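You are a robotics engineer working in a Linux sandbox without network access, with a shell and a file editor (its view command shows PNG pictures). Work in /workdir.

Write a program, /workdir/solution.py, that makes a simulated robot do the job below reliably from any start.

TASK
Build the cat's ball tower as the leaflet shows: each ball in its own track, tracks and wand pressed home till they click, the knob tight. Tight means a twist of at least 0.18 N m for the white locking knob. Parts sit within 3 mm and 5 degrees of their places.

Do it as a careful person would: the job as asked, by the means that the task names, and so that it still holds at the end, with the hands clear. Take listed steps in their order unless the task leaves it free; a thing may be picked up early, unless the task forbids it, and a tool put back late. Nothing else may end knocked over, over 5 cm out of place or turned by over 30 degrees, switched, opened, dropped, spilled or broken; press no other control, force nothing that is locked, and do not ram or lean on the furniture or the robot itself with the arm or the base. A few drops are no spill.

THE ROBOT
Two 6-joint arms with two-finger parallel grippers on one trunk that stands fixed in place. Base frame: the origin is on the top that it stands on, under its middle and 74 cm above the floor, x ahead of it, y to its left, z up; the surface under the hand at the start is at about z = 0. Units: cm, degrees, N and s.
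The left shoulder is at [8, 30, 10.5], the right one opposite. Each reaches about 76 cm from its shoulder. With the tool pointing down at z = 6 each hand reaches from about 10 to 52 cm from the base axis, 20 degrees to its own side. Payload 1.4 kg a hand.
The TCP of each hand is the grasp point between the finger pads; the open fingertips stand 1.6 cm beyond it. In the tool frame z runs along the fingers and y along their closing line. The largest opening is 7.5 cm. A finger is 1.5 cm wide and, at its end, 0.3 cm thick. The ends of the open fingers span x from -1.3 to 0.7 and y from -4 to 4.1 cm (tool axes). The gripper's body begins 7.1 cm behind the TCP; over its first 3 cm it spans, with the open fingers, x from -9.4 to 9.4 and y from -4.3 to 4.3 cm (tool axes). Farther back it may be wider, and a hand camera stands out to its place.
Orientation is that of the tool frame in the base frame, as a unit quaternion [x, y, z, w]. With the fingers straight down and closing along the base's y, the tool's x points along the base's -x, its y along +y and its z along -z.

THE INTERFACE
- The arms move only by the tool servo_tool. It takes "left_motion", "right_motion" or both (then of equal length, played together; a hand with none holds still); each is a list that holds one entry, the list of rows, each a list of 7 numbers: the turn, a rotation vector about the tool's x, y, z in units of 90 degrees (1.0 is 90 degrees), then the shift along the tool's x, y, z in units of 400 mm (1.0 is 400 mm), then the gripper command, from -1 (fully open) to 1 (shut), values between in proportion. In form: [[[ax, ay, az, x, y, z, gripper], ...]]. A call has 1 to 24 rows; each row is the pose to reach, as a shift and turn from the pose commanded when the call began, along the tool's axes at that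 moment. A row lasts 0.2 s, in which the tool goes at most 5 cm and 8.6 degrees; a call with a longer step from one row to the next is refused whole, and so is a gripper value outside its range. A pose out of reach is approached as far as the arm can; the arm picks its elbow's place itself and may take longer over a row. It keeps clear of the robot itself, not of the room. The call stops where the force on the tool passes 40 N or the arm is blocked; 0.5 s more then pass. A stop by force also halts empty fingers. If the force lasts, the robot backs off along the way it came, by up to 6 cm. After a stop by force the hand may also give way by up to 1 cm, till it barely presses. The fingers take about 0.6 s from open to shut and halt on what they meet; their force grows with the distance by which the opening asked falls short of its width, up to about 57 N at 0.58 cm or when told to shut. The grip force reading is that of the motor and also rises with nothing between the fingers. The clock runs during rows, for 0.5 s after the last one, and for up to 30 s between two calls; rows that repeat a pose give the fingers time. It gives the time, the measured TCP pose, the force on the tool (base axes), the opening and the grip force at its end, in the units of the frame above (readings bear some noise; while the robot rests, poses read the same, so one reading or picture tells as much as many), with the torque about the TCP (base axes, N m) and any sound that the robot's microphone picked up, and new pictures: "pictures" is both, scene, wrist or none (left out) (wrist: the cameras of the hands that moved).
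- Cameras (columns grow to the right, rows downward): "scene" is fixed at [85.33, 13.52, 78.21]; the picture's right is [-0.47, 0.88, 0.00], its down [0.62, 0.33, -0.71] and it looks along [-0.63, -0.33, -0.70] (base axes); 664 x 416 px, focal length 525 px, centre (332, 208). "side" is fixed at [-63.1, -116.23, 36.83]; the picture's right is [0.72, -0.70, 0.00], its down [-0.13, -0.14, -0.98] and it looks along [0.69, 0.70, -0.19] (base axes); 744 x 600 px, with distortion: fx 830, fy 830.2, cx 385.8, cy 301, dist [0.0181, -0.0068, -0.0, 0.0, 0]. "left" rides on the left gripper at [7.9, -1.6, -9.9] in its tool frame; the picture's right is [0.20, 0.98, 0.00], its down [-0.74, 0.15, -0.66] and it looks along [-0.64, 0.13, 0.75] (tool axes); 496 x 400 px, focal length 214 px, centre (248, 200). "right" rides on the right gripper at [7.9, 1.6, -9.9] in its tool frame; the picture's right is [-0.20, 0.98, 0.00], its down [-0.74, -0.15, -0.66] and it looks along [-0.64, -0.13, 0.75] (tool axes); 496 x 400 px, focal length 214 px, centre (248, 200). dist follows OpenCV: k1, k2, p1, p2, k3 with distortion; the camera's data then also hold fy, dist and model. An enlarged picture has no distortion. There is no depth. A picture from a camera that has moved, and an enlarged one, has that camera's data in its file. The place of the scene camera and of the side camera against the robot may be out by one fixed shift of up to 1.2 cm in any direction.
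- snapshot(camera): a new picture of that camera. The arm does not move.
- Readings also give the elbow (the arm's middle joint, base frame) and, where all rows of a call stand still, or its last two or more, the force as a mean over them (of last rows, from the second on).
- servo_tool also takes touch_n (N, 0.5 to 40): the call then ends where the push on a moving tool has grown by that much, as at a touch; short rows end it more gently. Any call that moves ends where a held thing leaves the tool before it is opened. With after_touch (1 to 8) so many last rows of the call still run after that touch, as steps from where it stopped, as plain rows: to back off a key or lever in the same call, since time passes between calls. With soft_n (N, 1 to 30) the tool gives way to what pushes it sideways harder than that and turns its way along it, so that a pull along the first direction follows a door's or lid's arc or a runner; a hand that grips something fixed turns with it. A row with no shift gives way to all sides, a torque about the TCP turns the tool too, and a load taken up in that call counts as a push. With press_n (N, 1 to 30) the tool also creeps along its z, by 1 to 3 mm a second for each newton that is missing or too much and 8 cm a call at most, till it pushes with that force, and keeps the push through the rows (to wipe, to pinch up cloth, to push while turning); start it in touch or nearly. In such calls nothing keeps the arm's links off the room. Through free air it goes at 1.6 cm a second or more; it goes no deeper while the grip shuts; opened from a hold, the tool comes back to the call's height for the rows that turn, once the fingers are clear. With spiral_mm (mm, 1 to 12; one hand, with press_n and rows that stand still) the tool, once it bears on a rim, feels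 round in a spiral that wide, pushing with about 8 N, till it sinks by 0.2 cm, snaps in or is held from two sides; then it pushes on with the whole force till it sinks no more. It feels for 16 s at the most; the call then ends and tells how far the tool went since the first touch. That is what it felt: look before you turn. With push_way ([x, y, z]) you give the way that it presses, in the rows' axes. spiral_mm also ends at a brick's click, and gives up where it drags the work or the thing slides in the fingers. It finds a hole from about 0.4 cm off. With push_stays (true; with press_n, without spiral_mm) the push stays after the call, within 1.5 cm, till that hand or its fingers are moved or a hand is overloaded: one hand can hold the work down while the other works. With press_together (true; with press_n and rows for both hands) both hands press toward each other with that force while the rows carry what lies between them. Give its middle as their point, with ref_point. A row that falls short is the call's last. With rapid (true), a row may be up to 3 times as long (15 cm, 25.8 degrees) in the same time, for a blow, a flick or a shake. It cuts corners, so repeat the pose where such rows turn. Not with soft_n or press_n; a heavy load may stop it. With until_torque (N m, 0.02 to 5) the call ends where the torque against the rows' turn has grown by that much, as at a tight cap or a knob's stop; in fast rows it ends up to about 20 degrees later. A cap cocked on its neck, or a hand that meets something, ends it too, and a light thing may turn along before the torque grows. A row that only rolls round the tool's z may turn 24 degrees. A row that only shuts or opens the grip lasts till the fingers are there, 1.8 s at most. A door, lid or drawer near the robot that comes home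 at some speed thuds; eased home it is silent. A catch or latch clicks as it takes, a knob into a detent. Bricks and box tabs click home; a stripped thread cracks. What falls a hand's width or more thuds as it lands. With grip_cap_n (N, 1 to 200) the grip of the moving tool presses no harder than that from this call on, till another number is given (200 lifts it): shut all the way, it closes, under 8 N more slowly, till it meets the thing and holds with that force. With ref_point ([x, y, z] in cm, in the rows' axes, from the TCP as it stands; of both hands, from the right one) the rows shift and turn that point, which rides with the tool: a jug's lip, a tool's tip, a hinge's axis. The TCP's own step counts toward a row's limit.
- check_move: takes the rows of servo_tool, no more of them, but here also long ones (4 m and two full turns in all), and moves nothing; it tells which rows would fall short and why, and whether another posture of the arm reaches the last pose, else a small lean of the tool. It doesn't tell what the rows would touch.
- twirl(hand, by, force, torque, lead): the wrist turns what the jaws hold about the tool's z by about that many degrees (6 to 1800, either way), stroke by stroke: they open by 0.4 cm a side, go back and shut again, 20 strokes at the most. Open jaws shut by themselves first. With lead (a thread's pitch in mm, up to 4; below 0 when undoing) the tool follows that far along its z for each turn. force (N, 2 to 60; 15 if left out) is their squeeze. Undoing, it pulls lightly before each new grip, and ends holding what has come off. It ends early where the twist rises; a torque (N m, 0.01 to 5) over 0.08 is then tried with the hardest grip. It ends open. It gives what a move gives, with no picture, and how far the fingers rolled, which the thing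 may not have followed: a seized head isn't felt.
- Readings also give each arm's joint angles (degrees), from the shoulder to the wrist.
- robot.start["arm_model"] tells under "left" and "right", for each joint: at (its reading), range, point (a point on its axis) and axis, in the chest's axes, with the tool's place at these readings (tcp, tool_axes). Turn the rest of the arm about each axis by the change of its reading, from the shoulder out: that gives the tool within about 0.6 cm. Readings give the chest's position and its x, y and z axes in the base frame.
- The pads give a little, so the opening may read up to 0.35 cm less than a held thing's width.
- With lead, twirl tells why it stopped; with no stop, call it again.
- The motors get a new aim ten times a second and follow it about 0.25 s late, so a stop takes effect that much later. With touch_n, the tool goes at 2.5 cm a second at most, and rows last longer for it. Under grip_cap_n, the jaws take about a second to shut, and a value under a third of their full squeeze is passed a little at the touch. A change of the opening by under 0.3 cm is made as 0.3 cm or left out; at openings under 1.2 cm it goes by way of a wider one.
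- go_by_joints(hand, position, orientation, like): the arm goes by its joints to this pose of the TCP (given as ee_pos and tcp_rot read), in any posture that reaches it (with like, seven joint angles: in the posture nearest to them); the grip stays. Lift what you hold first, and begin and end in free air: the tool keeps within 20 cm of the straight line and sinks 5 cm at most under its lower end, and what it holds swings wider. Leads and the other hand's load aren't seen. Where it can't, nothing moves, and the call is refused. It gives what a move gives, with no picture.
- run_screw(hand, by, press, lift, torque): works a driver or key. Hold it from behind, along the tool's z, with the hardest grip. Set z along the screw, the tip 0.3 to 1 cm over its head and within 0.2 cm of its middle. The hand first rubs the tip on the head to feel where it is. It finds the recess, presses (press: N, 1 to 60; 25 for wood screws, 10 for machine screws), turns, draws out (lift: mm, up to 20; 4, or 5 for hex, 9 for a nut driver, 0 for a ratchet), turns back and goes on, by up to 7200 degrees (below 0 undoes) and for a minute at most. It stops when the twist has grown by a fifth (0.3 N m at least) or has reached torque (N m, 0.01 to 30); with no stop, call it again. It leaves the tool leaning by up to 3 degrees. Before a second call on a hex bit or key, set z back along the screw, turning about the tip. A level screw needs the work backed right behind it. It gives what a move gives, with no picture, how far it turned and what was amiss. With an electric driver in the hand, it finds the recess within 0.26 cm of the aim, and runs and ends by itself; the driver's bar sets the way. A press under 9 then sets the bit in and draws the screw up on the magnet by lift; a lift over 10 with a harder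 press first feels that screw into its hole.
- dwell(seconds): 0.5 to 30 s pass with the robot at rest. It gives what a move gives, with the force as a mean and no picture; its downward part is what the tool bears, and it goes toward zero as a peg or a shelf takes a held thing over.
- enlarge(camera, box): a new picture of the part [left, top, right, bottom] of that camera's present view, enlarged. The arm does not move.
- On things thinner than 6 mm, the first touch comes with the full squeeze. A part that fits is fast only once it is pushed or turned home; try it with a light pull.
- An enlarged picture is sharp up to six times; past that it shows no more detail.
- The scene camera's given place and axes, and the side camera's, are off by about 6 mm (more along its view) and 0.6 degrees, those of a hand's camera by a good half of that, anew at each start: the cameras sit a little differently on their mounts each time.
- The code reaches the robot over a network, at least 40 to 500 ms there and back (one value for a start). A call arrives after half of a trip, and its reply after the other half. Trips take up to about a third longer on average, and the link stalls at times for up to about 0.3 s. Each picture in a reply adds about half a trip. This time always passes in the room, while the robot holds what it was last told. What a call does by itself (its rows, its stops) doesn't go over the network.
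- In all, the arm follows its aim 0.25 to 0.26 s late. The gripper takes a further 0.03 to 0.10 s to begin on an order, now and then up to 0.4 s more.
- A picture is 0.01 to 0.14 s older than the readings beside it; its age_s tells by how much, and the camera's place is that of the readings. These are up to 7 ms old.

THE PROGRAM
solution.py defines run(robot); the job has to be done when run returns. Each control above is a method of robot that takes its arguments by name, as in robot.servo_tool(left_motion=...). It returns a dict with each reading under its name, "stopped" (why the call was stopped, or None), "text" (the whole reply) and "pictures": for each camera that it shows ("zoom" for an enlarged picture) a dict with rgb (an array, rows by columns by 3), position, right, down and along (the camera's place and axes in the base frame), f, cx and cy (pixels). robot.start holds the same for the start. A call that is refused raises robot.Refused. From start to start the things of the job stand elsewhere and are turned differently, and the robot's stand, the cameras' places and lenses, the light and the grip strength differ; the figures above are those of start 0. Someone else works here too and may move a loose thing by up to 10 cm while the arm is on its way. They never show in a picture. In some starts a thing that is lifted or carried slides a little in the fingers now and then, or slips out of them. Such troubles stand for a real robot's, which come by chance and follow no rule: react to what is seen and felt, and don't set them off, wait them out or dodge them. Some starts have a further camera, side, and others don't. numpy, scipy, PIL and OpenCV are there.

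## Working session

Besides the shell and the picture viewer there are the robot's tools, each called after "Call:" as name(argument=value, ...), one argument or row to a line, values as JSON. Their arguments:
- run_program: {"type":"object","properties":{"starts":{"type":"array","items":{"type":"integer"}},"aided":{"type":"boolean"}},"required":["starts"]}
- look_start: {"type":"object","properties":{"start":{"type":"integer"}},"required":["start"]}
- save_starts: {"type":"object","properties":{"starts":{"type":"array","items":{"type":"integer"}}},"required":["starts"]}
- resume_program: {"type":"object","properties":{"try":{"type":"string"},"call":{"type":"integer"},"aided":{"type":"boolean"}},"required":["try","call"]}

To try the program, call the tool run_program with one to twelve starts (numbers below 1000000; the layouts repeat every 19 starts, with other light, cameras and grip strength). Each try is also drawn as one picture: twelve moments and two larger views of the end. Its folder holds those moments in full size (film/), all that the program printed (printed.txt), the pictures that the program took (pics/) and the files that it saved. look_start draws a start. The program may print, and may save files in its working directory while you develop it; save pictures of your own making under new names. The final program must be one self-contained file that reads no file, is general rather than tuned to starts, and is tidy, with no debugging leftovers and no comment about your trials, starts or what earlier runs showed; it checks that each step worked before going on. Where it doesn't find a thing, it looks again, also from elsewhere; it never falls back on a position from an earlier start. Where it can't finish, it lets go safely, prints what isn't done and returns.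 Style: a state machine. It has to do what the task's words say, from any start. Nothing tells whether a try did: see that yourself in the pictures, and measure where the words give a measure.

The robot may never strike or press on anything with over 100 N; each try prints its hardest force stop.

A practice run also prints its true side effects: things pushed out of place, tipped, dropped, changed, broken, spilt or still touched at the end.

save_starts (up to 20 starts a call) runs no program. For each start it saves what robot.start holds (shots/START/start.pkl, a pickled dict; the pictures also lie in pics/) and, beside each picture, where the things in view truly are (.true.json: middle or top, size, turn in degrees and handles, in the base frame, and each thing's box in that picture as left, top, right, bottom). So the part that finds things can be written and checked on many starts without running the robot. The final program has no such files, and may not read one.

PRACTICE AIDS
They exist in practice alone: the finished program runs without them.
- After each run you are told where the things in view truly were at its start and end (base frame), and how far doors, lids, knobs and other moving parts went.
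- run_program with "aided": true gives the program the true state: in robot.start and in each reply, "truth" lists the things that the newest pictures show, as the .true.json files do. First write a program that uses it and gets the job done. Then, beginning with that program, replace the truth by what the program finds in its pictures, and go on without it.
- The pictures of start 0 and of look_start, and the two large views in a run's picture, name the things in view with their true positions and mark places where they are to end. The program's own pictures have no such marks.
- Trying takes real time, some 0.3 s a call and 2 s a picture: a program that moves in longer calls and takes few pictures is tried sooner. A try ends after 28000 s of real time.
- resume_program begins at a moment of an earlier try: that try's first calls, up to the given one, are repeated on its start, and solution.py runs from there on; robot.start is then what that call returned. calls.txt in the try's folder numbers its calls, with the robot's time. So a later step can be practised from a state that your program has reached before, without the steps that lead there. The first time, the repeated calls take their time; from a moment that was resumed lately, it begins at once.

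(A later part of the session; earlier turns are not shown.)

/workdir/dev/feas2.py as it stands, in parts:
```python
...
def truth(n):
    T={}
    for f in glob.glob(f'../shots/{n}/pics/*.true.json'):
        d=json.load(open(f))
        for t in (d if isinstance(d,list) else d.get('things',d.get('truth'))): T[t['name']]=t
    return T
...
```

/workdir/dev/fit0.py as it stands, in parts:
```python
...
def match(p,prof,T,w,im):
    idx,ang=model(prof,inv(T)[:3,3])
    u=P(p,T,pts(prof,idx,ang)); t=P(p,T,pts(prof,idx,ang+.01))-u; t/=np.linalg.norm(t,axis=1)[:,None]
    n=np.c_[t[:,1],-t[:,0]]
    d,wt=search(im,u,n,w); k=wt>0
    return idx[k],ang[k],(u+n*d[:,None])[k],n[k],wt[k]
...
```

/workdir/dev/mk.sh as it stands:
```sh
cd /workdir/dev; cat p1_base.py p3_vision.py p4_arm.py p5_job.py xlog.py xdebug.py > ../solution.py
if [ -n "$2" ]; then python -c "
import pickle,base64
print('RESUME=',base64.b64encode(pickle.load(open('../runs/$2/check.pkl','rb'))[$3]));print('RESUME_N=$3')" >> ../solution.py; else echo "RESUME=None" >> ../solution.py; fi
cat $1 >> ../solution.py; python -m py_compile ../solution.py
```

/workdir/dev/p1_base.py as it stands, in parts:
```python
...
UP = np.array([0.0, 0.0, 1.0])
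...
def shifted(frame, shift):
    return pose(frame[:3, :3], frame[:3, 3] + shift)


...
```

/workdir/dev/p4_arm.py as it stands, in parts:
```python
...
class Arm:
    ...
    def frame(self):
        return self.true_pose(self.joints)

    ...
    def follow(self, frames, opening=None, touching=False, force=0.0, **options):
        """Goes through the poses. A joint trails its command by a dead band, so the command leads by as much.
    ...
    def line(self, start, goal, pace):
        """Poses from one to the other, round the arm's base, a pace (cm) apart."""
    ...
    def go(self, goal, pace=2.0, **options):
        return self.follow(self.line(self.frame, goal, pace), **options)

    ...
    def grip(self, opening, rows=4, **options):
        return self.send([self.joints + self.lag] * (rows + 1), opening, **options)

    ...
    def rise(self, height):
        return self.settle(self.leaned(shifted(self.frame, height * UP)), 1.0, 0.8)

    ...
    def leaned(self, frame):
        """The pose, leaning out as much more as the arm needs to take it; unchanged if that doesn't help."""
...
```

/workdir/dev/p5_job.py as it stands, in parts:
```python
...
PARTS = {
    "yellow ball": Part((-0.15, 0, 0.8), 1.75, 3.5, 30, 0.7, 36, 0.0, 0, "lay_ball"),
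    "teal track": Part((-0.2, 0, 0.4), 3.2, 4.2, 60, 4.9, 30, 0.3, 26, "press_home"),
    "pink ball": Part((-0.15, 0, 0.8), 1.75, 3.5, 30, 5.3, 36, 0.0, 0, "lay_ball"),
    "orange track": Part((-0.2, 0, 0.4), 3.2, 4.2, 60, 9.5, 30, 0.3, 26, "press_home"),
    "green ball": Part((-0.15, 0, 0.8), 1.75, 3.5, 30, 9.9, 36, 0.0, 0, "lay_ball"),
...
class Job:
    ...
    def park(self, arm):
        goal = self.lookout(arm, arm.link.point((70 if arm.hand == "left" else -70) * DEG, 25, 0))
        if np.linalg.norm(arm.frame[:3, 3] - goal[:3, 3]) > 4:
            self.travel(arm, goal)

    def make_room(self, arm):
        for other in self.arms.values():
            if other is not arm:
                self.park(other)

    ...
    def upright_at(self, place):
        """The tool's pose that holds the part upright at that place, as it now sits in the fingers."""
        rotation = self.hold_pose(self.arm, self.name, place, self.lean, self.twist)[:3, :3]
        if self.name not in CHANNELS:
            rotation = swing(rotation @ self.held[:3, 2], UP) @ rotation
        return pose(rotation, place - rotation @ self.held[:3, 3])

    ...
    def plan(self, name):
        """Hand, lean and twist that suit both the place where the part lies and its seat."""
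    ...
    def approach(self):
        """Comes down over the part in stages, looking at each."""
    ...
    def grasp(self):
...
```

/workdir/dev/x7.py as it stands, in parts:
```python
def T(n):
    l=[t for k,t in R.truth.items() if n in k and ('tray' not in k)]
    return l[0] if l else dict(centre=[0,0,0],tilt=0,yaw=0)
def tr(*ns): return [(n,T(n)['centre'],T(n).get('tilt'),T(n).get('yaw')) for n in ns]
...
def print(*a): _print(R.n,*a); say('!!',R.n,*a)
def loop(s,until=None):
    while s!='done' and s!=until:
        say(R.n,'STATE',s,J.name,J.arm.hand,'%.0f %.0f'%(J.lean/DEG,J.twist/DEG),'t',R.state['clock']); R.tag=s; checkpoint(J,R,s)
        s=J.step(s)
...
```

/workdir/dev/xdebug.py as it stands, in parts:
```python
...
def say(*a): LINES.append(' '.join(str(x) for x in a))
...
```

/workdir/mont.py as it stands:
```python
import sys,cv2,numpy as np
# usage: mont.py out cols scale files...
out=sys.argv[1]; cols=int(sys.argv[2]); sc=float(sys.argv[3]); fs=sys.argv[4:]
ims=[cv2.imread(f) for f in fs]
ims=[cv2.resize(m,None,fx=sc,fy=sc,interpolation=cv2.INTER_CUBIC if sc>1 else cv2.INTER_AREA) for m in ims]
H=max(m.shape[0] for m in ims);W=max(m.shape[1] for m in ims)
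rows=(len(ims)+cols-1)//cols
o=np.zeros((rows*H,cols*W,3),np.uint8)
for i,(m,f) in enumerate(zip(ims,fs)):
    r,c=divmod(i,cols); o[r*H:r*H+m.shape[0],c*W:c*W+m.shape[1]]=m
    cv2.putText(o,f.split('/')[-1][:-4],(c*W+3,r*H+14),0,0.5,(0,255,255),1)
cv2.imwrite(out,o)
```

```bash
cd /workdir/runs/024_start32; cat printed.txt | head -30; grep -n "STATE" say.txt | tail -60 | head -40; awk '/^5[0-9][0-9] STATE|^4[6-9][0-9] STATE/{p=1} p' say.txt | head -120 | cut -c1-220
```

```text
485 The knob is tight: it stood 0.35 N m.
527 insert: the foot is not where it was
573 verify: the foot is not where it was
648 approach: the wand is not where it was
710 approach: the wand is not where it was
773 approach: the wand is not where it was
837 approach: the wand is not where it was
903 approach: the wand is not where it was
967 approach: the wand is not where it was
1030 approach: the wand is not where it was
1093 approach: the wand is not where it was
1157 approach: the wand is not where it was
1221 approach: the wand is not where it was
1285 approach: the wand is not where it was
1363 search: the wand can't be found
1363 Not done: wand
371:404 STATE regrip_knob knob left 16 50 t 702.1
374:409 STATE screw_knob knob left 16 50 t 711.5
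386:420 STATE regrip_knob knob left 16 50 t 729.7
389:428 STATE screw_knob knob left 16 50 t 742.5
401:439 STATE regrip_knob knob left 16 50 t 760.7
404:445 STATE screw_knob knob left 16 50 t 771.3
416:456 STATE regrip_knob knob left 16 50 t 789.5
419:461 STATE screw_knob knob left 16 50 t 798.9
431:472 STATE regrip_knob knob left 16 50 t 817.0
434:477 STATE screw_knob knob left 16 50 t 826.2
444:485 STATE release knob left 16 50 t 838.6
445:487 STATE verify knob left 16 50 t 842.0
448:489 STATE choose knob left 16 50 t 842.0
449:491 STATE approach wand right 42 0 t 850.3
453:498 STATE grasp wand right 42 0 t 861.9
454:501 STATE carry_over wand right 42 0 t 867.6
459:504 STATE align wand right 42 0 t 875.7
468:512 STATE insert wand right 42 0 t 886.4
485:527 STATE search wand right 42 0 t 910.5
488:534 STATE carry_over wand right 42 0 t 931.0
493:540 STATE align wand right 42 0 t 951.4
502:547 STATE insert wand right 42 0 t 960.5
519:562 STATE press_home wand right 42 0 t 984.9
528:570 STATE release wand right 42 0 t 998.1
529:572 STATE verify wand right 42 0 t 1002.0
534:573 STATE search wand right 42 0 t 1002.0
555:643 STATE choose wand right 42 0 t 1153.1
556:644 STATE approach wand right 44 0 t 1159.7
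559:648 STATE search wand right 44 0 t 1172.0
572:705 STATE choose wand right 44 0 t 1299.2
573:706 STATE approach wand right 44 0 t 1305.5
576:710 STATE search wand right 44 0 t 1317.6
593:768 STATE choose wand right 44 0 t 1446.9
594:769 STATE approach wand right 44 0 t 1453.1
597:773 STATE search wand right 44 0 t 1465.1
615:832 STATE choose wand right 44 0 t 1593.9
616:833 STATE approach wand right 44 0 t 1600.2
619:837 STATE search wand right 44 0 t 1612.4
641:898 STATE choose wand right 44 0 t 1742.7
642:899 STATE approach wand right 44 0 t 1749.0
461 STATE screw_knob knob left 16 50 t 798.9
462    call {} [0.   0.04 0.03] [-0.15  0.16] F [ 1.4 -3.3 12. ] M [-0.01  0.04  0.09] gap 3.25  [('knob', [24.9, 15.7, 17.2], 0, 113.0), ('foot', [24.9, 15.7, 3.0], 0, 146.0)]
463    call {} [-0.01  0.03  0.03] [-0.39  0.25] F [ 1.7 -4.  11.1] M [-0.07  0.    0.09] gap 3.25  [('knob', [24.9, 15.7, 17.2], 0, 103.0), ('foot', [24.9, 15.7, 3.0], 0, 146.0)]
464    call {} [ 0.02  0.02 -0.01] [-0.21  0.28] F [ 2.8 -3.2 11.4] M [-0.04  0.07  0.12] gap 3.25  [('knob', [24.9, 15.7, 17.2], 0, 92.0), ('foot', [24.9, 15.7, 3.0], 0, 146.0)]
465    call {} [ 0.03  0.04 -0.01] [-0.24  0.3 ] F [ 2.1 -2.9 12.5] M [0.07 0.12 0.11] gap 3.25  [('knob', [24.9, 15.7, 17.2], 0, 82.0), ('foot', [24.9, 15.7, 3.0], 0, 146.0)]
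466    call {} [ 0.03  0.03 -0.  ] [-0.01  0.1 ] F [-3.5  1.   2.9] M [-0.17 -0.02  0.15] gap 3.25  [('knob', [24.9, 15.6, 17.2], 0, 72.0), ('foot', [24.9, 15.7, 3.0], 0, 146.0)]
467    call {} [ 0.01  0.04 -0.01] [0.14 0.03] F [-3.4  0.9  3.4] M [-0.15  0.04  0.09] gap 3.25  [('knob', [24.9, 15.6, 17.2], 0, 61.0), ('foot', [24.9, 15.7, 3.0], 0, 146.0)]
468    call {} [ 0.04  0.06 -0.02] [0.01 0.01] F [-2.2  0.7  4.3] M [-0.18  0.2   0.11] gap 3.25  [('knob', [24.9, 15.6, 17.2], 0, 51.0), ('foot', [24.9, 15.7, 3.0], 0, 146.0)]
469    call {} [ 0.05  0.05 -0.02] [-0.03 -0.11] F [-2.5  0.1  4.2] M [-0.02  0.06  0.11] gap 3.25  [('knob', [24.9, 15.7, 17.2], 0, 41.0), ('foot', [24.9, 15.7, 3.0], 0, 146.0)]
470    call {} [ 0.04  0.06 -0.03] [-0.07 -0.18] F [-3.4  1.8  3. ] M [-0.03  0.08  0.13] gap 3.25  [('knob', [24.9, 15.6, 17.2], 0, 30.0), ('foot', [24.9, 15.7, 3.0], 0, 146.0)]
471    call {} [ 0.04  0.06 -0.04] [-0.03 -0.24] F [-4.1  0.7  3.1] M [-0.03  0.08  0.11] gap 3.25  [('knob', [24.9, 15.6, 17.2], 0, 23.0), ('foot', [24.9, 15.7, 3.0], 0, 146.0)]
472    call {} [0.04 0.01 0.02] [-0.2  -0.24] F [-0.1  0.2 -0.6] M [-0.01  0.02 -0.09] gap 3.25  [('knob', [24.9, 15.6, 17.2], 0, 23.0), ('foot', [24.9, 15.7, 3.0], 0, 146.0)]
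472 STATE regrip_knob knob left 16 50 t 817.0
  fit142 476 white1 sup 0.82 col 0.39 seen 1.00 sd 0.01 0.16 [24.65 15.28 15.87] axis [-0.1  0. ] chg [ 0.01 -0.01 -0.04]
  fit143 476 purple3 sup 0.60 col 0.92 seen 0.19 sd 0.01 0.08 [24.65 15.27 -0.01] axis [0.   0.02] chg [ 0.01 -0.02 -0.01]
477 STATE screw_knob knob left 16 50 t 826.2
478    call {} [ 0.01 -0.01 -0.03] [-0.15 -0.08] F [ 2.6 -2.6 10.3] M [-0.17  0.05  0.11] gap 3.25  [('knob', [24.9, 15.6, 17.2], 0, 15.0), ('foot', [24.9, 15.6, 3.0], 0, 146.0)]
479    call {} [ 0.03  0.05 -0.07] [-0.34 -0.16] F [ 2.5 -3.  11.8] M [0.01 0.16 0.11] gap 3.25  [('knob', [24.9, 15.6, 17.2], 0, 4.0), ('foot', [24.9, 15.6, 3.0], 0, 146.0)]
480    call {} [ 0.01  0.02 -0.08] [-0.22 -0.41] F [ 3.  -4.2 11.7] M [-0.13  0.18  0.15] gap 3.25  [('knob', [24.9, 15.6, 17.2], 0, -6.0), ('foot', [24.9, 15.6, 3.0], 0, 146.0)]
481    call {} [ 0.07  0.05 -0.07] [-0.19 -0.27] F [ 0.1 -3.1 10.2] M [-0.02 -0.08  0.3 ] gap 3.25  [('knob', [24.9, 15.6, 17.2], 0, -15.0), ('foot', [24.9, 15.6, 3.0], 0, 146.0)]
482    call {} [ 0.08  0.05 -0.04] [-0.1 -0.2] F [-1.7 -1.3  3. ] M [ 0.03 -0.07  0.38] gap 3.25  [('knob', [24.9, 15.6, 17.2], 0, -18.0), ('foot', [24.9, 15.6, 3.0], 0, 146.0)]
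483    call {} [ 0.08  0.05 -0.06] [-0.03 -0.16] F [ 0.5 -3.4  6.4] M [ 0.19 -0.09  0.42] gap 3.25  [('knob', [24.9, 15.7, 17.2], 0, -21.0), ('foot', [24.9, 15.6, 3.0], 0, 146.0)]
484    call {} [ 0.04  0.03 -0.08] [ 0.08 -0.08] F [-1.8 -1.9  5.9] M [ 0.09 -0.1   0.53] gap 3.25  [('knob', [24.9, 15.6, 17.2], 0, -23.0), ('foot', [24.9, 15.6, 3.0], 0, 146.0)]
485    call {} [ 0.04 -0.04 -0.03] [-0.06 -0.07] F [-1.  -0.2  0. ] M [-0.13 -0.02 -0.06] gap 3.25  [('knob', [24.9, 15.6, 17.2], 0, -23.0), ('foot', [24.9, 15.6, 3.0], 0, 146.0)]
!! 485 The knob is tight: it stood 0.35 N m.
485 STATE release knob left 16 50 t 838.6
487 STATE verify knob left 16 50 t 842.0
  fit144 489 white1 sup 0.82 col 0.59 seen 1.00 sd 0.02 0.19 [24.62 15.16 15.9 ] axis [ 0.04 -0.12] chg [-0.02 -0.11  0.01]
  fit145 489 purple3 sup 0.61 col 0.97 seen 0.16 sd 0.02 0.10 [24.59 15.14  0.03] axis [0.15 0.01] chg [-0.06 -0.13  0.03]
489 STATE choose knob left 16 50 t 842.0
491 STATE approach wand right 42 0 t 850.3
  fit146 493 red3 sup 0.79 col 0.83 seen 1.00 sd 0.02 0.18 [ 38.4  -25.34   1.19] axis [ 0.1  -0.05] chg [-0.1   0.02  0.49]
  fit147 496 red3 sup 0.80 col 0.81 seen 1.00 sd 0.02 0.21 [ 38.32 -25.17   1.18] axis [ 0.14 -0.21] chg [0.04 0.05 0.48]
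  fit148 498 red3 sup 0.70 col 0.78 seen 1.00 sd 0.02 0.25 [ 38.19 -25.14   1.14] axis [ 0.02 -0.27] chg [0.52 0.05 0.44]
498 STATE grasp wand right 42 0 t 861.9
501 STATE carry_over wand right 42 0 t 867.6
  fit149 504 red3 sup 0.81 col 0.90 seen 0.73 sd 0.03 0.55 [24.68 15.36 20.74] axis [-1.59 -0.93] chg [0.22 0.12 0.01]
  fit150 504 blue1 sup 0.93 col 1.00 seen 0.17 sd 0.12 0.44 [25.78 15.83  0.34] axis [-0.15 -0.11] chg [1.14 0.68 0.33]
  fit151 504 white1 sup 0.70 col 0.56 seen 0.95 sd 0.08 0.25 [25.5  15.44  0.09] axis [ 0.02 -0.12] chg [-0.01 -0.1   0.03]
   offset [-1.04 -0.28  2.97] aim [0. 0.] [('wand', [23.6, 15.2, 25.0], 2, -37.0), ('foot', [24.9, 15.6, 3.0], 0, 146.0)]
504 STATE align wand right 42 0 t 875.7
  fit152 508 red3 sup 0.80 col 0.90 seen 0.73 sd 0.03 0.62 [25.66 15.53 19.84] axis [-0.18 -0.29] chg [ 0.02 -0.01  0.01]
  fit153 508 blue1 sup 0.98 col 1.00 seen 0.14 sd 0.15 0.94 [25.86 15.31  0.01] axis [-0.59 -0.09] chg [ 0.35 -0.09 -0.08]
  fit154 508 white1 sup 0.73 col 0.58 seen 0.85 sd 0.09 0.25 [25.74 15.13  0.06] axis [0.04 0.1 ] chg [ 0.07 -0.15  0.05]
   offset [-0.08  0.37  2.37] aim [0. 0.] [('wand', [24.6, 15.8, 24.5], 1, -37.0), ('foot', [24.9, 15.6, 3.0], 0, 146.0)]
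  fit155 512 red3 sup 0.78 col 0.90 seen 0.73 sd 0.03 0.64 [25.82 15.28 19.12] axis [ 0.07 -0.29] chg [-0.08 -0.11 -0.03]
  fit156 512 blue1 sup 0.94 col 1.00 seen 0.19 sd 0.11 0.40 [25.72 15.46  0.04] axis [ 0.01 -0.06] chg [-0.03  0.3  -0.02]
  fit157 512 white1 sup 0.66 col 0.54 seen 0.89 sd 0.08 0.24 [25.71 15.31  0.07] axis [-0.01 -0.11] chg [-0.01 -0.12  0.05]
   offset [ 0.11 -0.01  1.63] aim [0. 0.] [('wand', [24.9, 15.5, 23.7], 1, -38.0), ('foot', [24.9, 15.6, 3.0], 0, 146.0)]
512 STATE insert wand right 42 0 t 886.4
  fit158 514 red3 sup 0.75 col 0.89 seen 0.72 sd 0.03 0.65 [25.76 15.39 18.43] axis [-0.31 -0.54] chg [ 0.01 -0.02  0.03]
  fit159 514 blue1 sup 0.92 col 1.00 seen 0.24 sd 0.08 0.26 [25.59 15.54  0.13] axis [0.03 0.02] chg [-0.12  0.27  0.06]
  fit160 514 white1 sup 0.61 col 0.43 seen 0.73 sd 0.08 0.26 [25.58 15.42  0.11] axis [-0.07 -0.17] chg [-0.   -0.12  0.05]
   offset [0.19 0.01 0.84] aim [0. 0.] [('wand', [24.9, 15.4, 22.9], 0, -38.0), ('foot', [24.9, 15.6, 3.0], 0, 146.0)]
  fit161 519 red3 sup 0.78 col 0.88 seen 0.72 sd 0.03 0.65 [25.61 15.61 17.99] axis [-0.01 -0.57] chg [ 0.09  0.1  -0.15]
  fit162 519 blue1 sup 0.92 col 1.00 seen 0.25 sd 0.08 0.25 [25.47 15.56  0.01] axis [ 0.1  -0.06] chg [-0.09  0.2  -0.1 ]
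  fit163 519 white1 sup 0.62 col 0.45 seen 0.74 sd 0.08 0.25 [25.49 15.44  0.04] axis [-0.   -0.15] chg [-0.01 -0.1   0.03]
   offset [0.05 0.08 0.68] aim [0. 0.] [('wand', [24.9, 15.7, 22.6], 1, -38.0), ('foot', [24.9, 15.6, 3.0], 0, 146.0)]
  fit164 523 red3 sup 0.80 col 0.92 seen 0.72 sd 0.03 0.62 [25.78 16.02 18.3 ] axis [-0.5  -1.11] chg [ 0.19  0.35 -0.28]
  fit165 523 blue1 sup 0.95 col 1.00 seen 0.18 sd 0.10 0.39 [25.46 15.62 -0.02] axis [ 0.07 -0.1 ] chg [-0.03  0.23 -0.06]
  fit166 523 white1 sup 0.63 col 0.49 seen 0.81 sd 0.08 0.26 [25.45 15.46  0.08] axis [-0.04 -0.16] chg [-0.04 -0.12  0.09]
   offset [0.15 0.25 1.13] aim [0.   0.03] [('wand', [25.0, 16.0, 22.9], 0, -38.0), ('foot', [24.9, 15.6, 3.0], 0, 146.0)]
  fit167 527 red3 sup 0.78 col 0.87 seen 0.72 sd 0.03 0.62 [25.58 15.67 17.52] axis [0.23 0.42] chg [ 0.1   0.16 -0.18]
  fit168 527 blue1 sup 0.93 col 1.00 seen 0.26 sd 0.07 0.24 [25.48 15.58  0.05] axis [ 0.04 -0.04] chg [ 0.05  0.17 -0.03]
  fit169 527 white1 sup 0.51 col 0.40 seen 0.73 sd 0.09 0.27 [25.73 15.65 -0.23] axis [-0.06 -0.02] chg [ 0.23  0.09 -0.25]
!! 527 insert: the foot is not where it was
527 STATE search wand right 42 0 t 910.5
  fit170 534 blue1 sup 0.70 col 0.81 seen 0.51 sd 0.10 0.35 [24.67 15.17 -0.01] axis [-0.13  0.2 ] chg [ 0.76 -0.12 -0.01]
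  fit171 534 white1 sup 0.81 col 0.60 seen 1.00 sd 0.10 0.26 [24.56 15.24  0.07] axis [-0.05  0.01] chg [-0.08  0.01  0.08]
534 STATE carry_over wand right 42 0 t 931.0
  fit172 540 red3 sup 0.79 col 0.92 seen 0.72 sd 0.03 0.60 [24.09 16.32 20.14] axis [-1.22 -2.48] chg [ 0.1   0.17 -0.16]
  fit173 540 blue1 sup 0.98 col 1.00 seen 0.13 sd 0.16 1.14 [25.61 15.58 -0.03] axis [0.01 0.06] chg [ 1.07  0.34 -0.1 ]
  fit174 540 white1 sup 0.75 col 0.63 seen 0.87 sd 0.09 0.24 [25.42 15.23  0.21] axis [0.08 0.06] chg [-0.2  -0.37  0.23]
   offset [-1.48  0.85  2.72] aim [0.   0.03] [('wand', [23.2, 16.2, 24.7], 2, -36.0), ('foot', [24.9, 15.7, 3.0], 0, 146.0)]
540 STATE align wand right 42 0 t 951.4
  fit175 544 red3 sup 0.83 col 0.91 seen 0.72 sd 0.03 0.58 [25.57 15.55 19.58] axis [-0.38 -0.36] chg [ 0.13  0.22 -0.23]
  fit176 544 blue1 sup 0.97 col 1.00 seen 0.14 sd 0.15 0.97 [25.57 15.54 -0.05] axis [-0.5  -0.13] chg [ 0.13  0.3  -0.26]
  fit177 544 white1 sup 0.70 col 0.60 seen 0.85 sd 0.10 0.25 [25.45 15.35  0.  ] axis [0.04 0.06] chg [ 0.04 -0.15  0.06]
   offset [-0.02 -0.04  2.37] aim [0.   0.03] [('wand', [24.8, 15.6, 24.3], 1, -38.0), ('foot', [24.9, 15.7, 3.0], 0, 146.0)]
  fit178 547 red3 sup 0.81 col 0.91 seen 0.72 sd 0.03 0.59 [25.54 15.75 18.71] axis [ 0.02 -0.47] chg [ 0.1   0.21 -0.21]
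  fit179 547 blue1 sup 0.93 col 1.00 seen 0.19 sd 0.10 0.34 [25.52 15.56  0.02] axis [-0.01 -0.13] chg [0.06 0.2  0.02]
  fit180 547 white1 sup 0.68 col 0.50 seen 0.87 sd 0.08 0.24 [25.49 15.41  0.07] axis [ 0.02 -0.15] chg [-0.03 -0.1   0.06]
   offset [-0.08  0.16  1.42] aim [0.   0.03] [('wand', [24.8, 15.9, 23.3], 1, -37.0), ('foot', [24.9, 15.7, 3.0], 0, 146.0)]
547 STATE insert wand right 42 0 t 960.5
  fit181 549 red3 sup 0.81 col 0.90 seen 0.72 sd 0.03 0.60 [25.62 15.8  18.33] axis [-0.36 -1.22] chg [ 0.18  0.28 -0.17]
  fit182 549 blue1 sup 0.93 col 1.00 seen 0.20 sd 0.09 0.32 [25.63 15.5   0.01] axis [-0.11  0.03] chg [ 0.14  0.14 -0.06]
  fit183 549 white1 sup 0.64 col 0.43 seen 0.74 sd 0.08 0.25 [25.56 15.42  0.05] axis [ 0.   -0.17] chg [-0.02 -0.09  0.05]
   offset [-0.08  0.21  1.06] aim [0.   0.03] [('wand', [24.8, 15.8, 22.9], 0, -37.0), ('foot', [24.9, 15.7, 3.0], 0, 146.0)]
  fit184 554 red3 sup 0.83 col 0.90 seen 0.72 sd 0.03 0.57 [25.6  15.6  18.31] axis [-0.65 -1.04] chg [ 0.11  0.1  -0.15]
  fit185 554 blue1 sup 0.89 col 1.00 seen 0.22 sd 0.09 0.29 [25.62 15.47 -0.01] axis [-0.07  0.12] chg [ 0.05  0.1  -0.06]
  fit186 554 white1 sup 0.63 col 0.44 seen 0.73 sd 0.08 0.25 [25.57 15.4   0.07] axis [-0.03 -0.16] chg [-0.02 -0.12  0.07]
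   offset [-0.06  0.1   0.99] aim [0.   0.03] [('wand', [24.7, 15.7, 22.9], 0, -37.0), ('foot', [24.9, 15.7, 3.0], 0, 146.0)]
  fit187 558 red3 sup 0.82 col 0.91 seen 0.72 sd 0.03 0.60 [25.78 15.59 18.29] axis [-0.1 -0.9] chg [ 0.04  0.12 -0.16]
  fit188 558 blue1 sup 0.93 col 1.00 seen 0.21 sd 0.09 0.29 [25.7  15.49  0.01] axis [ 0.12 -0.12] chg [ 0.14  0.15 -0.06]
  fit189 558 white1 sup 0.63 col 0.52 seen 0.74 sd 0.08 0.25 [25.85 15.39 -0.07] axis [-0.06 -0.02] chg [ 0.11 -0.05 -0.08]
   offset [-0.15  0.02  1.11] aim [0.03 0.  ] [('wand', [24.8, 15.7, 22.9], 1, -37.0), ('foot', [24.9, 15.7, 3.0], 0, 146.0)]
  fit190 562 red3 sup 0.76 col 0.86 seen 0.72 sd 0.03 0.67 [25.99 15.5  17.52] axis [0.04 0.05] chg [ 0.04  0.07 -0.06]
  fit191 562 blue1 sup 0.92 col 1.00 seen 0.26 sd 0.07 0.24 [25.88 15.4   0.04] axis [-0.12  0.03] chg [0.05 0.01 0.11]
  fit192 562 white1 sup 0.60 col 0.40 seen 0.72 sd 0.08 0.25 [25.95 15.35 -0.05] axis [-0.12 -0.04] chg [ 0.12 -0.06 -0.07]
   offset [0.02 0.1  0.2 ] aim [0.03 0.  ] [('wand', [24.9, 15.7, 22.1], 1, -37.0), ('foot', [24.9, 15.7, 3.0], 0, 146.0)]
562 STATE press_home wand right 42 0 t 984.9
563    call {} [0.05 0.12 0.19] [-0.18 -0.47] F [3.2 8.1 8.5] M [-0.16  0.11 -0.02] gap 2.23  [('wand', [24.9, 15.7, 22.1], 1, -37.0), ('foot', [24.9, 15.7, 3.0], 0, 146.0)]
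564    call {} [-0.05  0.14  0.06] [-0.18 -0.55] F [ 2.1  7.7 11.2] M [-0.19  0.05  0.01] gap 2.23  [('wand', [24.9, 15.7, 22.1], 1, -37.0), ('foot', [24.9, 15.7, 3.0], 0, 146.0)]
565    call {} [-0.09  0.11 -0.03] [-0.   -0.44] F [0.7 1.4 6.1] M [-0.01  0.   -0.01] gap 2.23  [('wand', [24.9, 15.7, 22.1], 1, -37.0), ('foot', [24.9, 15.7, 3.0], 0, 146.0)]
566    call {} [-0.09  0.05 -0.12] [-0.12 -0.2 ] F [-0.3 -0.3  7.9] M [0.02 0.02 0.01] gap 2.23  [('wand', [24.9, 15.7, 22.1], 1, -37.0), ('foot', [24.9, 15.7, 3.0], 0, 146.0)]
567    call {} [-0.13 -0.09 -0.25] [0.07 0.18] F [-1.7 -3.7  8.1] M [ 0.   -0.03  0.02] gap 2.23  [('wand', [24.9, 15.7, 22.0], 1, -37.0), ('foot', [24.9, 15.7, 3.0], 0, 146.0)]
568    call {} [-0.18 -0.16 -0.39] [0.06 0.17] F [-3.2 -5.9  9.5] M [ 0.04 -0.09  0.01] gap 2.23  [('wand', [24.9, 15.7, 22.0], 0, -37.0), ('foot', [24.9, 15.7, 3.0], 0, 146.0)]
569    call {} [-0.26 -0.25 -0.73] [0.19 0.44] F [-0.8 -0.7 16.9] M [-0.01  0.06  0.03] gap 2.23 heard: snap [('wand', [24.9, 15.7, 22.0], 0, -37.0), ('foot', [24.9, 15.7, 3.0], 0, 146.0)]
570    call {} [-0.26  0.27  0.02] [-0.18 -1.31] F [ 0.9 -0.9  0.1] M [0.08 0.16 0.03] gap 2.23  [('wand', [24.9, 15.7, 22.0], 0, -37.0), ('foot', [24.9, 15.7, 3.0], 0, 146.0)]
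570 STATE release wand right 42 0 t 998.1
572 STATE verify wand right 42 0 t 1002.0
  fit193 573 red3 sup 0.85 col 0.91 seen 0.97 sd 0.02 0.23 [25.65 15.53 17.28] axis [ 0.83 -0.19] chg [-0.27  0.19 -0.08]
  fit194 573 blue1 sup 0.97 col 1.00 seen 0.04 sd 0.46 1.89 [25.65 15.5  -0.1 ] axis [-0.27  0.12] chg [-0.26  0.17 -0.06]
  fit195 573 white1 sup 0.18 col 0.63 seen 0.45 sd 0.25 0.30 [27.2  16.05  0.04] axis [0.05 0.04] chg [1.28 0.72 0.09]
!! 573 verify: the foot is not where it was
573 STATE search wand right 42 0 t 1002.0
  fit196 577 blue1 sup 0.36 col 0.73 seen 0.27 sd 0.41 0.95 [28.05 13.23 -0.02] axis [-1.98  0.94] chg [-0.48  0.83 -0.02]
  fit197 577 white1 sup 0.30 col 0.68 seen 0.75 sd 0.32 0.30 [28.96 13.82  0.24] axis [-0.    0.06] chg [0.43 1.42 0.24]
  fit198 577 blue1 sup 0.34 col 0.64 seen 0.26 sd 0.62 0.91 [27.73 12.55  0.41] axis [-2.1 -0.5] chg [-1.07  0.46  0.41]
  fit199 577 white1 sup 0.30 col 0.66 seen 0.69 sd 0.35 0.30 [28.97 13.84  0.47] axis [0.03 0.04] chg [0.17 1.76 0.47]
```

```bash
cd /workdir/runs/024_start32; python /workdir/mont.py /tmp/m.png 3 1 fit169.jpg fit193.jpg fit194.jpg fit195.jpg fit196.jpg fit197.jpg; awk '/^573 STATE search/{p=1} p' say.txt | head -45 | cut -c1-200
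```

```text
573 STATE search wand right 42 0 t 1002.0
  fit196 577 blue1 sup 0.36 col 0.73 seen 0.27 sd 0.41 0.95 [28.05 13.23 -0.02] axis [-1.98  0.94] chg [-0.48  0.83 -0.02]
  fit197 577 white1 sup 0.30 col 0.68 seen 0.75 sd 0.32 0.30 [28.96 13.82  0.24] axis [-0.    0.06] chg [0.43 1.42 0.24]
  fit198 577 blue1 sup 0.34 col 0.64 seen 0.26 sd 0.62 0.91 [27.73 12.55  0.41] axis [-2.1 -0.5] chg [-1.07  0.46  0.41]
  fit199 577 white1 sup 0.30 col 0.66 seen 0.69 sd 0.35 0.30 [28.97 13.84  0.47] axis [0.03 0.04] chg [0.17 1.76 0.47]
  fit200 578 blue1 sup 0.67 col 0.98 seen 0.28 sd 0.37 0.70 [25.75 15.26  0.25] axis [-0.22 -0.02] chg [0.96 0.22 0.25]
  fit201 578 white1 sup 0.57 col 0.57 seen 0.95 sd 0.14 0.29 [25.51 14.68  0.39] axis [ 0.01 -0.03] chg [ 0.71 -0.36  0.39]
  fit202 579 red3 sup 0.20 col 0.09 seen 1.00 sd 0.12 0.26 [30.1  14.97  0.77] axis [ 0.08 -0.09] chg [ 2.64 -1.17  0.07]
  fit203 579 red3 sup 0.20 col 0.04 seen 0.82 sd 0.11 0.28 [24.02 14.95  0.74] axis [0.07 0.04] chg [-1.85 -0.92  0.04]
  fit204 592 red3 sup 0.22 col 0.11 seen 1.00 sd 0.11 0.25 [30.66 14.91  0.77] axis [ 0.05 -0.07] chg [ 1.46 -0.69  0.07]
  fit205 592 red3 sup 0.17 col 0.15 seen 1.00 sd 0.11 0.27 [28.39 15.98  0.64] axis [0.01 0.01] chg [ 0.39 -0.02 -0.06]
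  fit206 598 red3 sup 0.20 col 0.17 seen 1.00 sd 0.07 0.24 [25.76 16.25  0.56] axis [-0.05  0.07] chg [ 1.22  0.65 -0.14]
  fit207 598 red3 sup 0.20 col 0.17 seen 1.00 sd 0.07 0.24 [25.76 16.25  0.55] axis [-0.06  0.06] chg [ 0.16 -0.01 -0.15]
  fit208 604 red3 sup 0.21 col 0.17 seen 0.96 sd 0.13 0.29 [30.94 18.02  0.52] axis [-0.03 -0.03] chg [-0.39 -0.25 -0.18]
  fit209 604 red3 sup 0.20 col 0.17 seen 0.95 sd 0.14 0.29 [30.88 17.98  0.55] axis [-0.   -0.06] chg [ 0.08 -0.02 -0.15]
  fit210 605 red3 sup 0.18 col 0.13 seen 0.83 sd 0.15 0.27 [29.44 17.6   1.11] axis [0.01 0.05] chg [1.71 1.06 0.41]
  fit211 619 red3 sup 0.25 col 0.09 seen 1.00 sd 0.17 0.29 [26.49 20.32  0.84] axis [-0.02  0.  ] chg [1.29 1.52 0.14]
  fit212 620 red3 sup 0.16 col 0.01 seen 0.85 sd 0.14 0.27 [25.61 15.74  0.53] axis [0.   0.04] chg [-0.39 -1.33 -0.17]
  fit213 623 red3 sup 0.15 col 0.14 seen 1.00 sd 0.12 0.27 [30.11 14.3   0.72] axis [-0.04  0.04] chg [ 1.45 -0.9   0.02]
  fit214 623 red3 sup 0.14 col 0.15 seen 1.00 sd 0.08 0.26 [26.71 16.1   0.54] axis [-0.05 -0.01] chg [ 0.04  0.24 -0.16]
  fit215 643 red3 sup 0.38 col 0.63 seen 1.00 sd 0.13 0.23 [37.05  4.57  0.85] axis [-0.   -0.02] chg [ 0.25 -0.36  0.15]
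643 STATE choose wand right 42 0 t 1153.1
644 STATE approach wand right 44 0 t 1159.7
  fit216 647 red3 sup 0.15 col 0.00 seen 1.00 sd 0.08 0.30 [38.58  6.65  1.3 ] axis [0.02 0.02] chg [1.54 2.08 0.45]
!! 648 approach: the wand is not where it was
648 STATE search wand right 44 0 t 1172.0
  fit217 651 red3 sup 0.15 col 0.26 seen 1.00 sd 0.11 0.28 [26.9  17.21  0.52] axis [ 0.01 -0.06] chg [-0.03  0.01 -0.18]
  fit218 651 red3 sup 0.16 col 0.26 seen 1.00 sd 0.09 0.27 [26.77 16.03  1.19] axis [-0.    0.11] chg [-0.16  0.83  0.49]
  fit219 660 red3 sup 0.19 col 0.20 seen 1.00 sd 0.07 0.25 [23.89 15.68  0.55] axis [-0.01  0.05] chg [-0.51  0.08 -0.15]
  fit220 660 red3 sup 0.19 col 0.16 seen 1.00 sd 0.08 0.24 [25.64 16.06  0.51] axis [-0.19  0.05] chg [ 0.3  -0.07 -0.19]
  fit221 661 red3 sup 0.19 col 0.06 seen 1.00 sd 0.08 0.23 [24.93 14.06  0.54] axis [-0.03  0.04] chg [-0.54  0.33 -0.16]
  fit222 667 red3 sup 0.23 col 0.16 seen 0.80 sd 0.14 0.27 [30.58 17.74  0.79] axis [ 0.02 -0.03] chg [-0.22 -0.26  0.09]
  fit223 667 red3 sup 0.22 col 0.16 seen 0.80 sd 0.14 0.27 [30.49 17.67  0.85] axis [ 0.01 -0.05] chg [1.55 0.87 0.15]
  fit224 681 red3 sup 0.17 col 0.02 seen 1.00 sd 0.12 0.28 [24.11 16.76  0.78] axis [0.05 0.02] chg [-2.02 -0.7   0.08]
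  fit225 682 red3 sup 0.21 col 0.09 seen 0.84 sd 0.16 0.28 [28.81 18.97  0.66] axis [ 0.01 -0.01] chg [ 0.28 -0.9  -0.04]
  fit226 685 red3 sup 0.17 col 0.14 seen 1.00 sd 0.11 0.25 [30.09 14.29  0.77] axis [ 0.02 -0.  ] chg [ 1.29 -0.91  0.07]
  fit227 685 red3 sup 0.11 col 0.26 seen 0.91 sd 0.09 0.28 [27.09 16.03  0.48] axis [-0.06 -0.02] chg [ 0.03  0.16 -0.22]
  fit228 705 red3 sup 0.37 col 0.60 seen 1.00 sd 0.15 0.24 [36.82  4.68  0.65] axis [0.03 0.03] chg [ 0.42 -0.52 -0.05]
705 STATE choose wand right 44 0 t 1299.2
706 STATE approach wand right 44 0 t 1305.5
  fit229 709 red3 sup 0.16 col 0.00 seen 1.00 sd 0.08 0.30 [38.41  6.73  1.05] axis [0.02 0.03] chg [1.58 2.05 0.4 ]
!! 710 approach: the wand is not where it was
710 STATE search wand right 44 0 t 1317.6
  fit230 713 red3 sup 0.16 col 0.34 seen 1.00 sd 0.09 0.25 [26.97 16.52  0.35] axis [-0.09 -0.05] chg [ 0.04 -0.68 -0.35]
  fit231 713 red3 sup 0.16 col 0.34 seen 1.00 sd 0.09 0.25 [27.03 16.13  0.71] axis [-0.   -0.02] chg [0.49 0.93 0.01]
```

View /tmp/m.png

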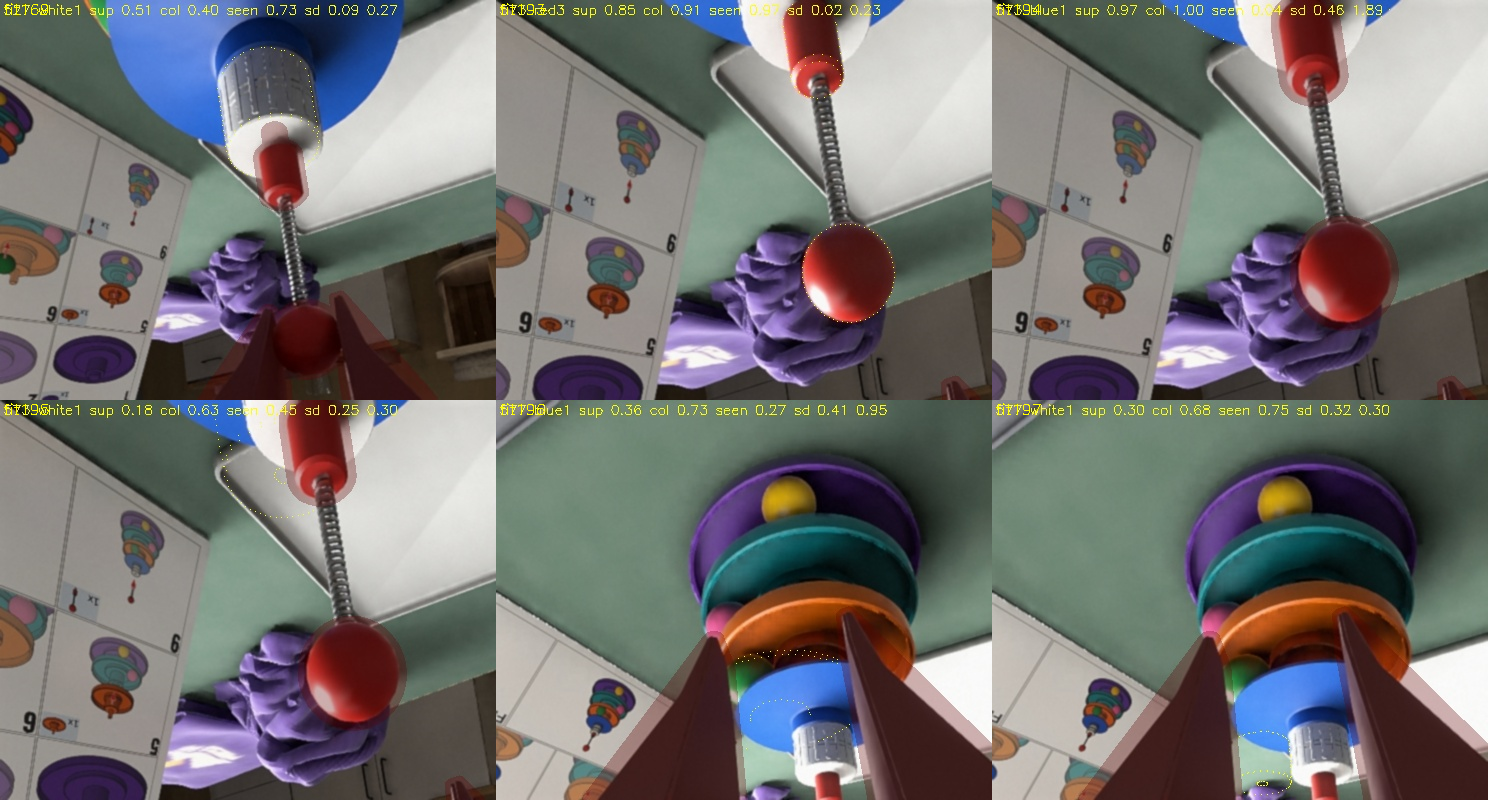

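```bash
cd /workdir/dev; cp p5_job.py old/p5_job_run024.py; cat > x8.py <<'EOF'
def main(s):
    loop(s,'choose')
    rng=np.random.default_rng(int(abs(J.places['foot'][0]*1000)))
    for name in ['wand','knob','cover','green ball','pink ball','yellow ball','orange track','teal track']:
        try:
            if name not in J.places: continue
            J.name=name; J.held=None
            _,_,hand,J.lean,J.twist=J.plan(name); J.arm=J.arms[hand]; J.aim=np.zeros(3); J.make_room(J.arm)
            J.approach(); J.grasp(); a=J.arm
            before=tr(name.split()[0])
            full=max(PARTS[name].level+3,11.0)
            mode=rng.integers(2)
            h=rng.uniform(4,full) if mode==0 else full
            a.go(a.leaned(shifted(a.frame,(h-2.5)*UP)),1.8)
            if mode:
                g=a.leaned(J.upright_at(np.r_[J.places['foot'][:2],full]))
                fr=[a.leaned(f) for f in a.line(a.frame,g,2.5)]
                a.follow(fr[:max(1,int(len(fr)*rng.uniform(0.1,0.7)))])
            at=(a.frame@J.held)[:3,3]
            a.grip(min(PARTS[name].width+0.6,7.5)); J.held=None
            R.dwell(seconds=4); R.snapshot(camera='scene')
            t=T(name.split()[0]); R.truth.pop(t.get('name',''),None); R.snapshot(camera='scene'); R.snapshot(camera=a.hand)
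            print('DROP',name,'mode',mode,'from',at,'before',before[0][1:3],'->',tr(name.split()[0])[0][1:3])
            a.rise(3)
        except Exception as e:
            print('fail',name,repr(e)); J.held=None; J.arm.grip(6.0); J.arm.rise(8)
    for a in J.arms.values(): J.park(a)
EOF
sh mk.sh x8.py
python - <<'EOF'
import glob,re,collections,numpy as np
d=collections.defaultdict(list)
for f in glob.glob('/workdir/runs/02[24]_*/say.txt'):
    st=None
    for l in open(f):
        m=re.match(r'\d+ STATE (\w+)',l)
        if m: st=m.group(1)
        m=re.match(r'  fit\d+ \d+ (\w+) sup ([\d.]+) col ([\d.]+)',l)
        if m and st=='approach' and '_start32' not in f: d[m.group(1)].append((float(m.group(2)),float(m.group(3))))
for k,v in d.items():
    v=np.array(v); print(k,len(v),np.sort(v[:,0])[:6],np.median(v[:,0]),np.sort(v[:,1])[:4])
EOF
```

```text
yellow1 51 [0.77 0.8  0.8  0.81 0.81 0.81] 0.88 [0.93 0.94 0.96 0.96]
teal1 51 [0.6  0.61 0.61 0.62 0.62 0.63] 0.69 [0.95 0.98 0.98 0.98]
pink1 51 [0.75 0.76 0.78 0.78 0.78 0.81] 0.88 [0.81 0.87 0.89 0.91]
orange1 54 [0.51 0.52 0.52 0.53 0.53 0.53] 0.61 [0.91 0.92 0.93 0.94]
green1 51 [0.64 0.69 0.72 0.75 0.76 0.76] 0.82 [0.82 0.86 0.89 0.9 ]
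blue1 51 [0.72 0.72 0.72 0.72 0.72 0.72] 0.79 [0.81 0.81 0.84 0.88]
white1 51 [0.58 0.59 0.62 0.67 0.68 0.68] 0.78 [0.11 0.19 0.2  0.23]
red3 51 [0.55 0.59 0.64 0.7  0.7  0.71] 0.8 [0.78 0.81 0.82 0.84]
```

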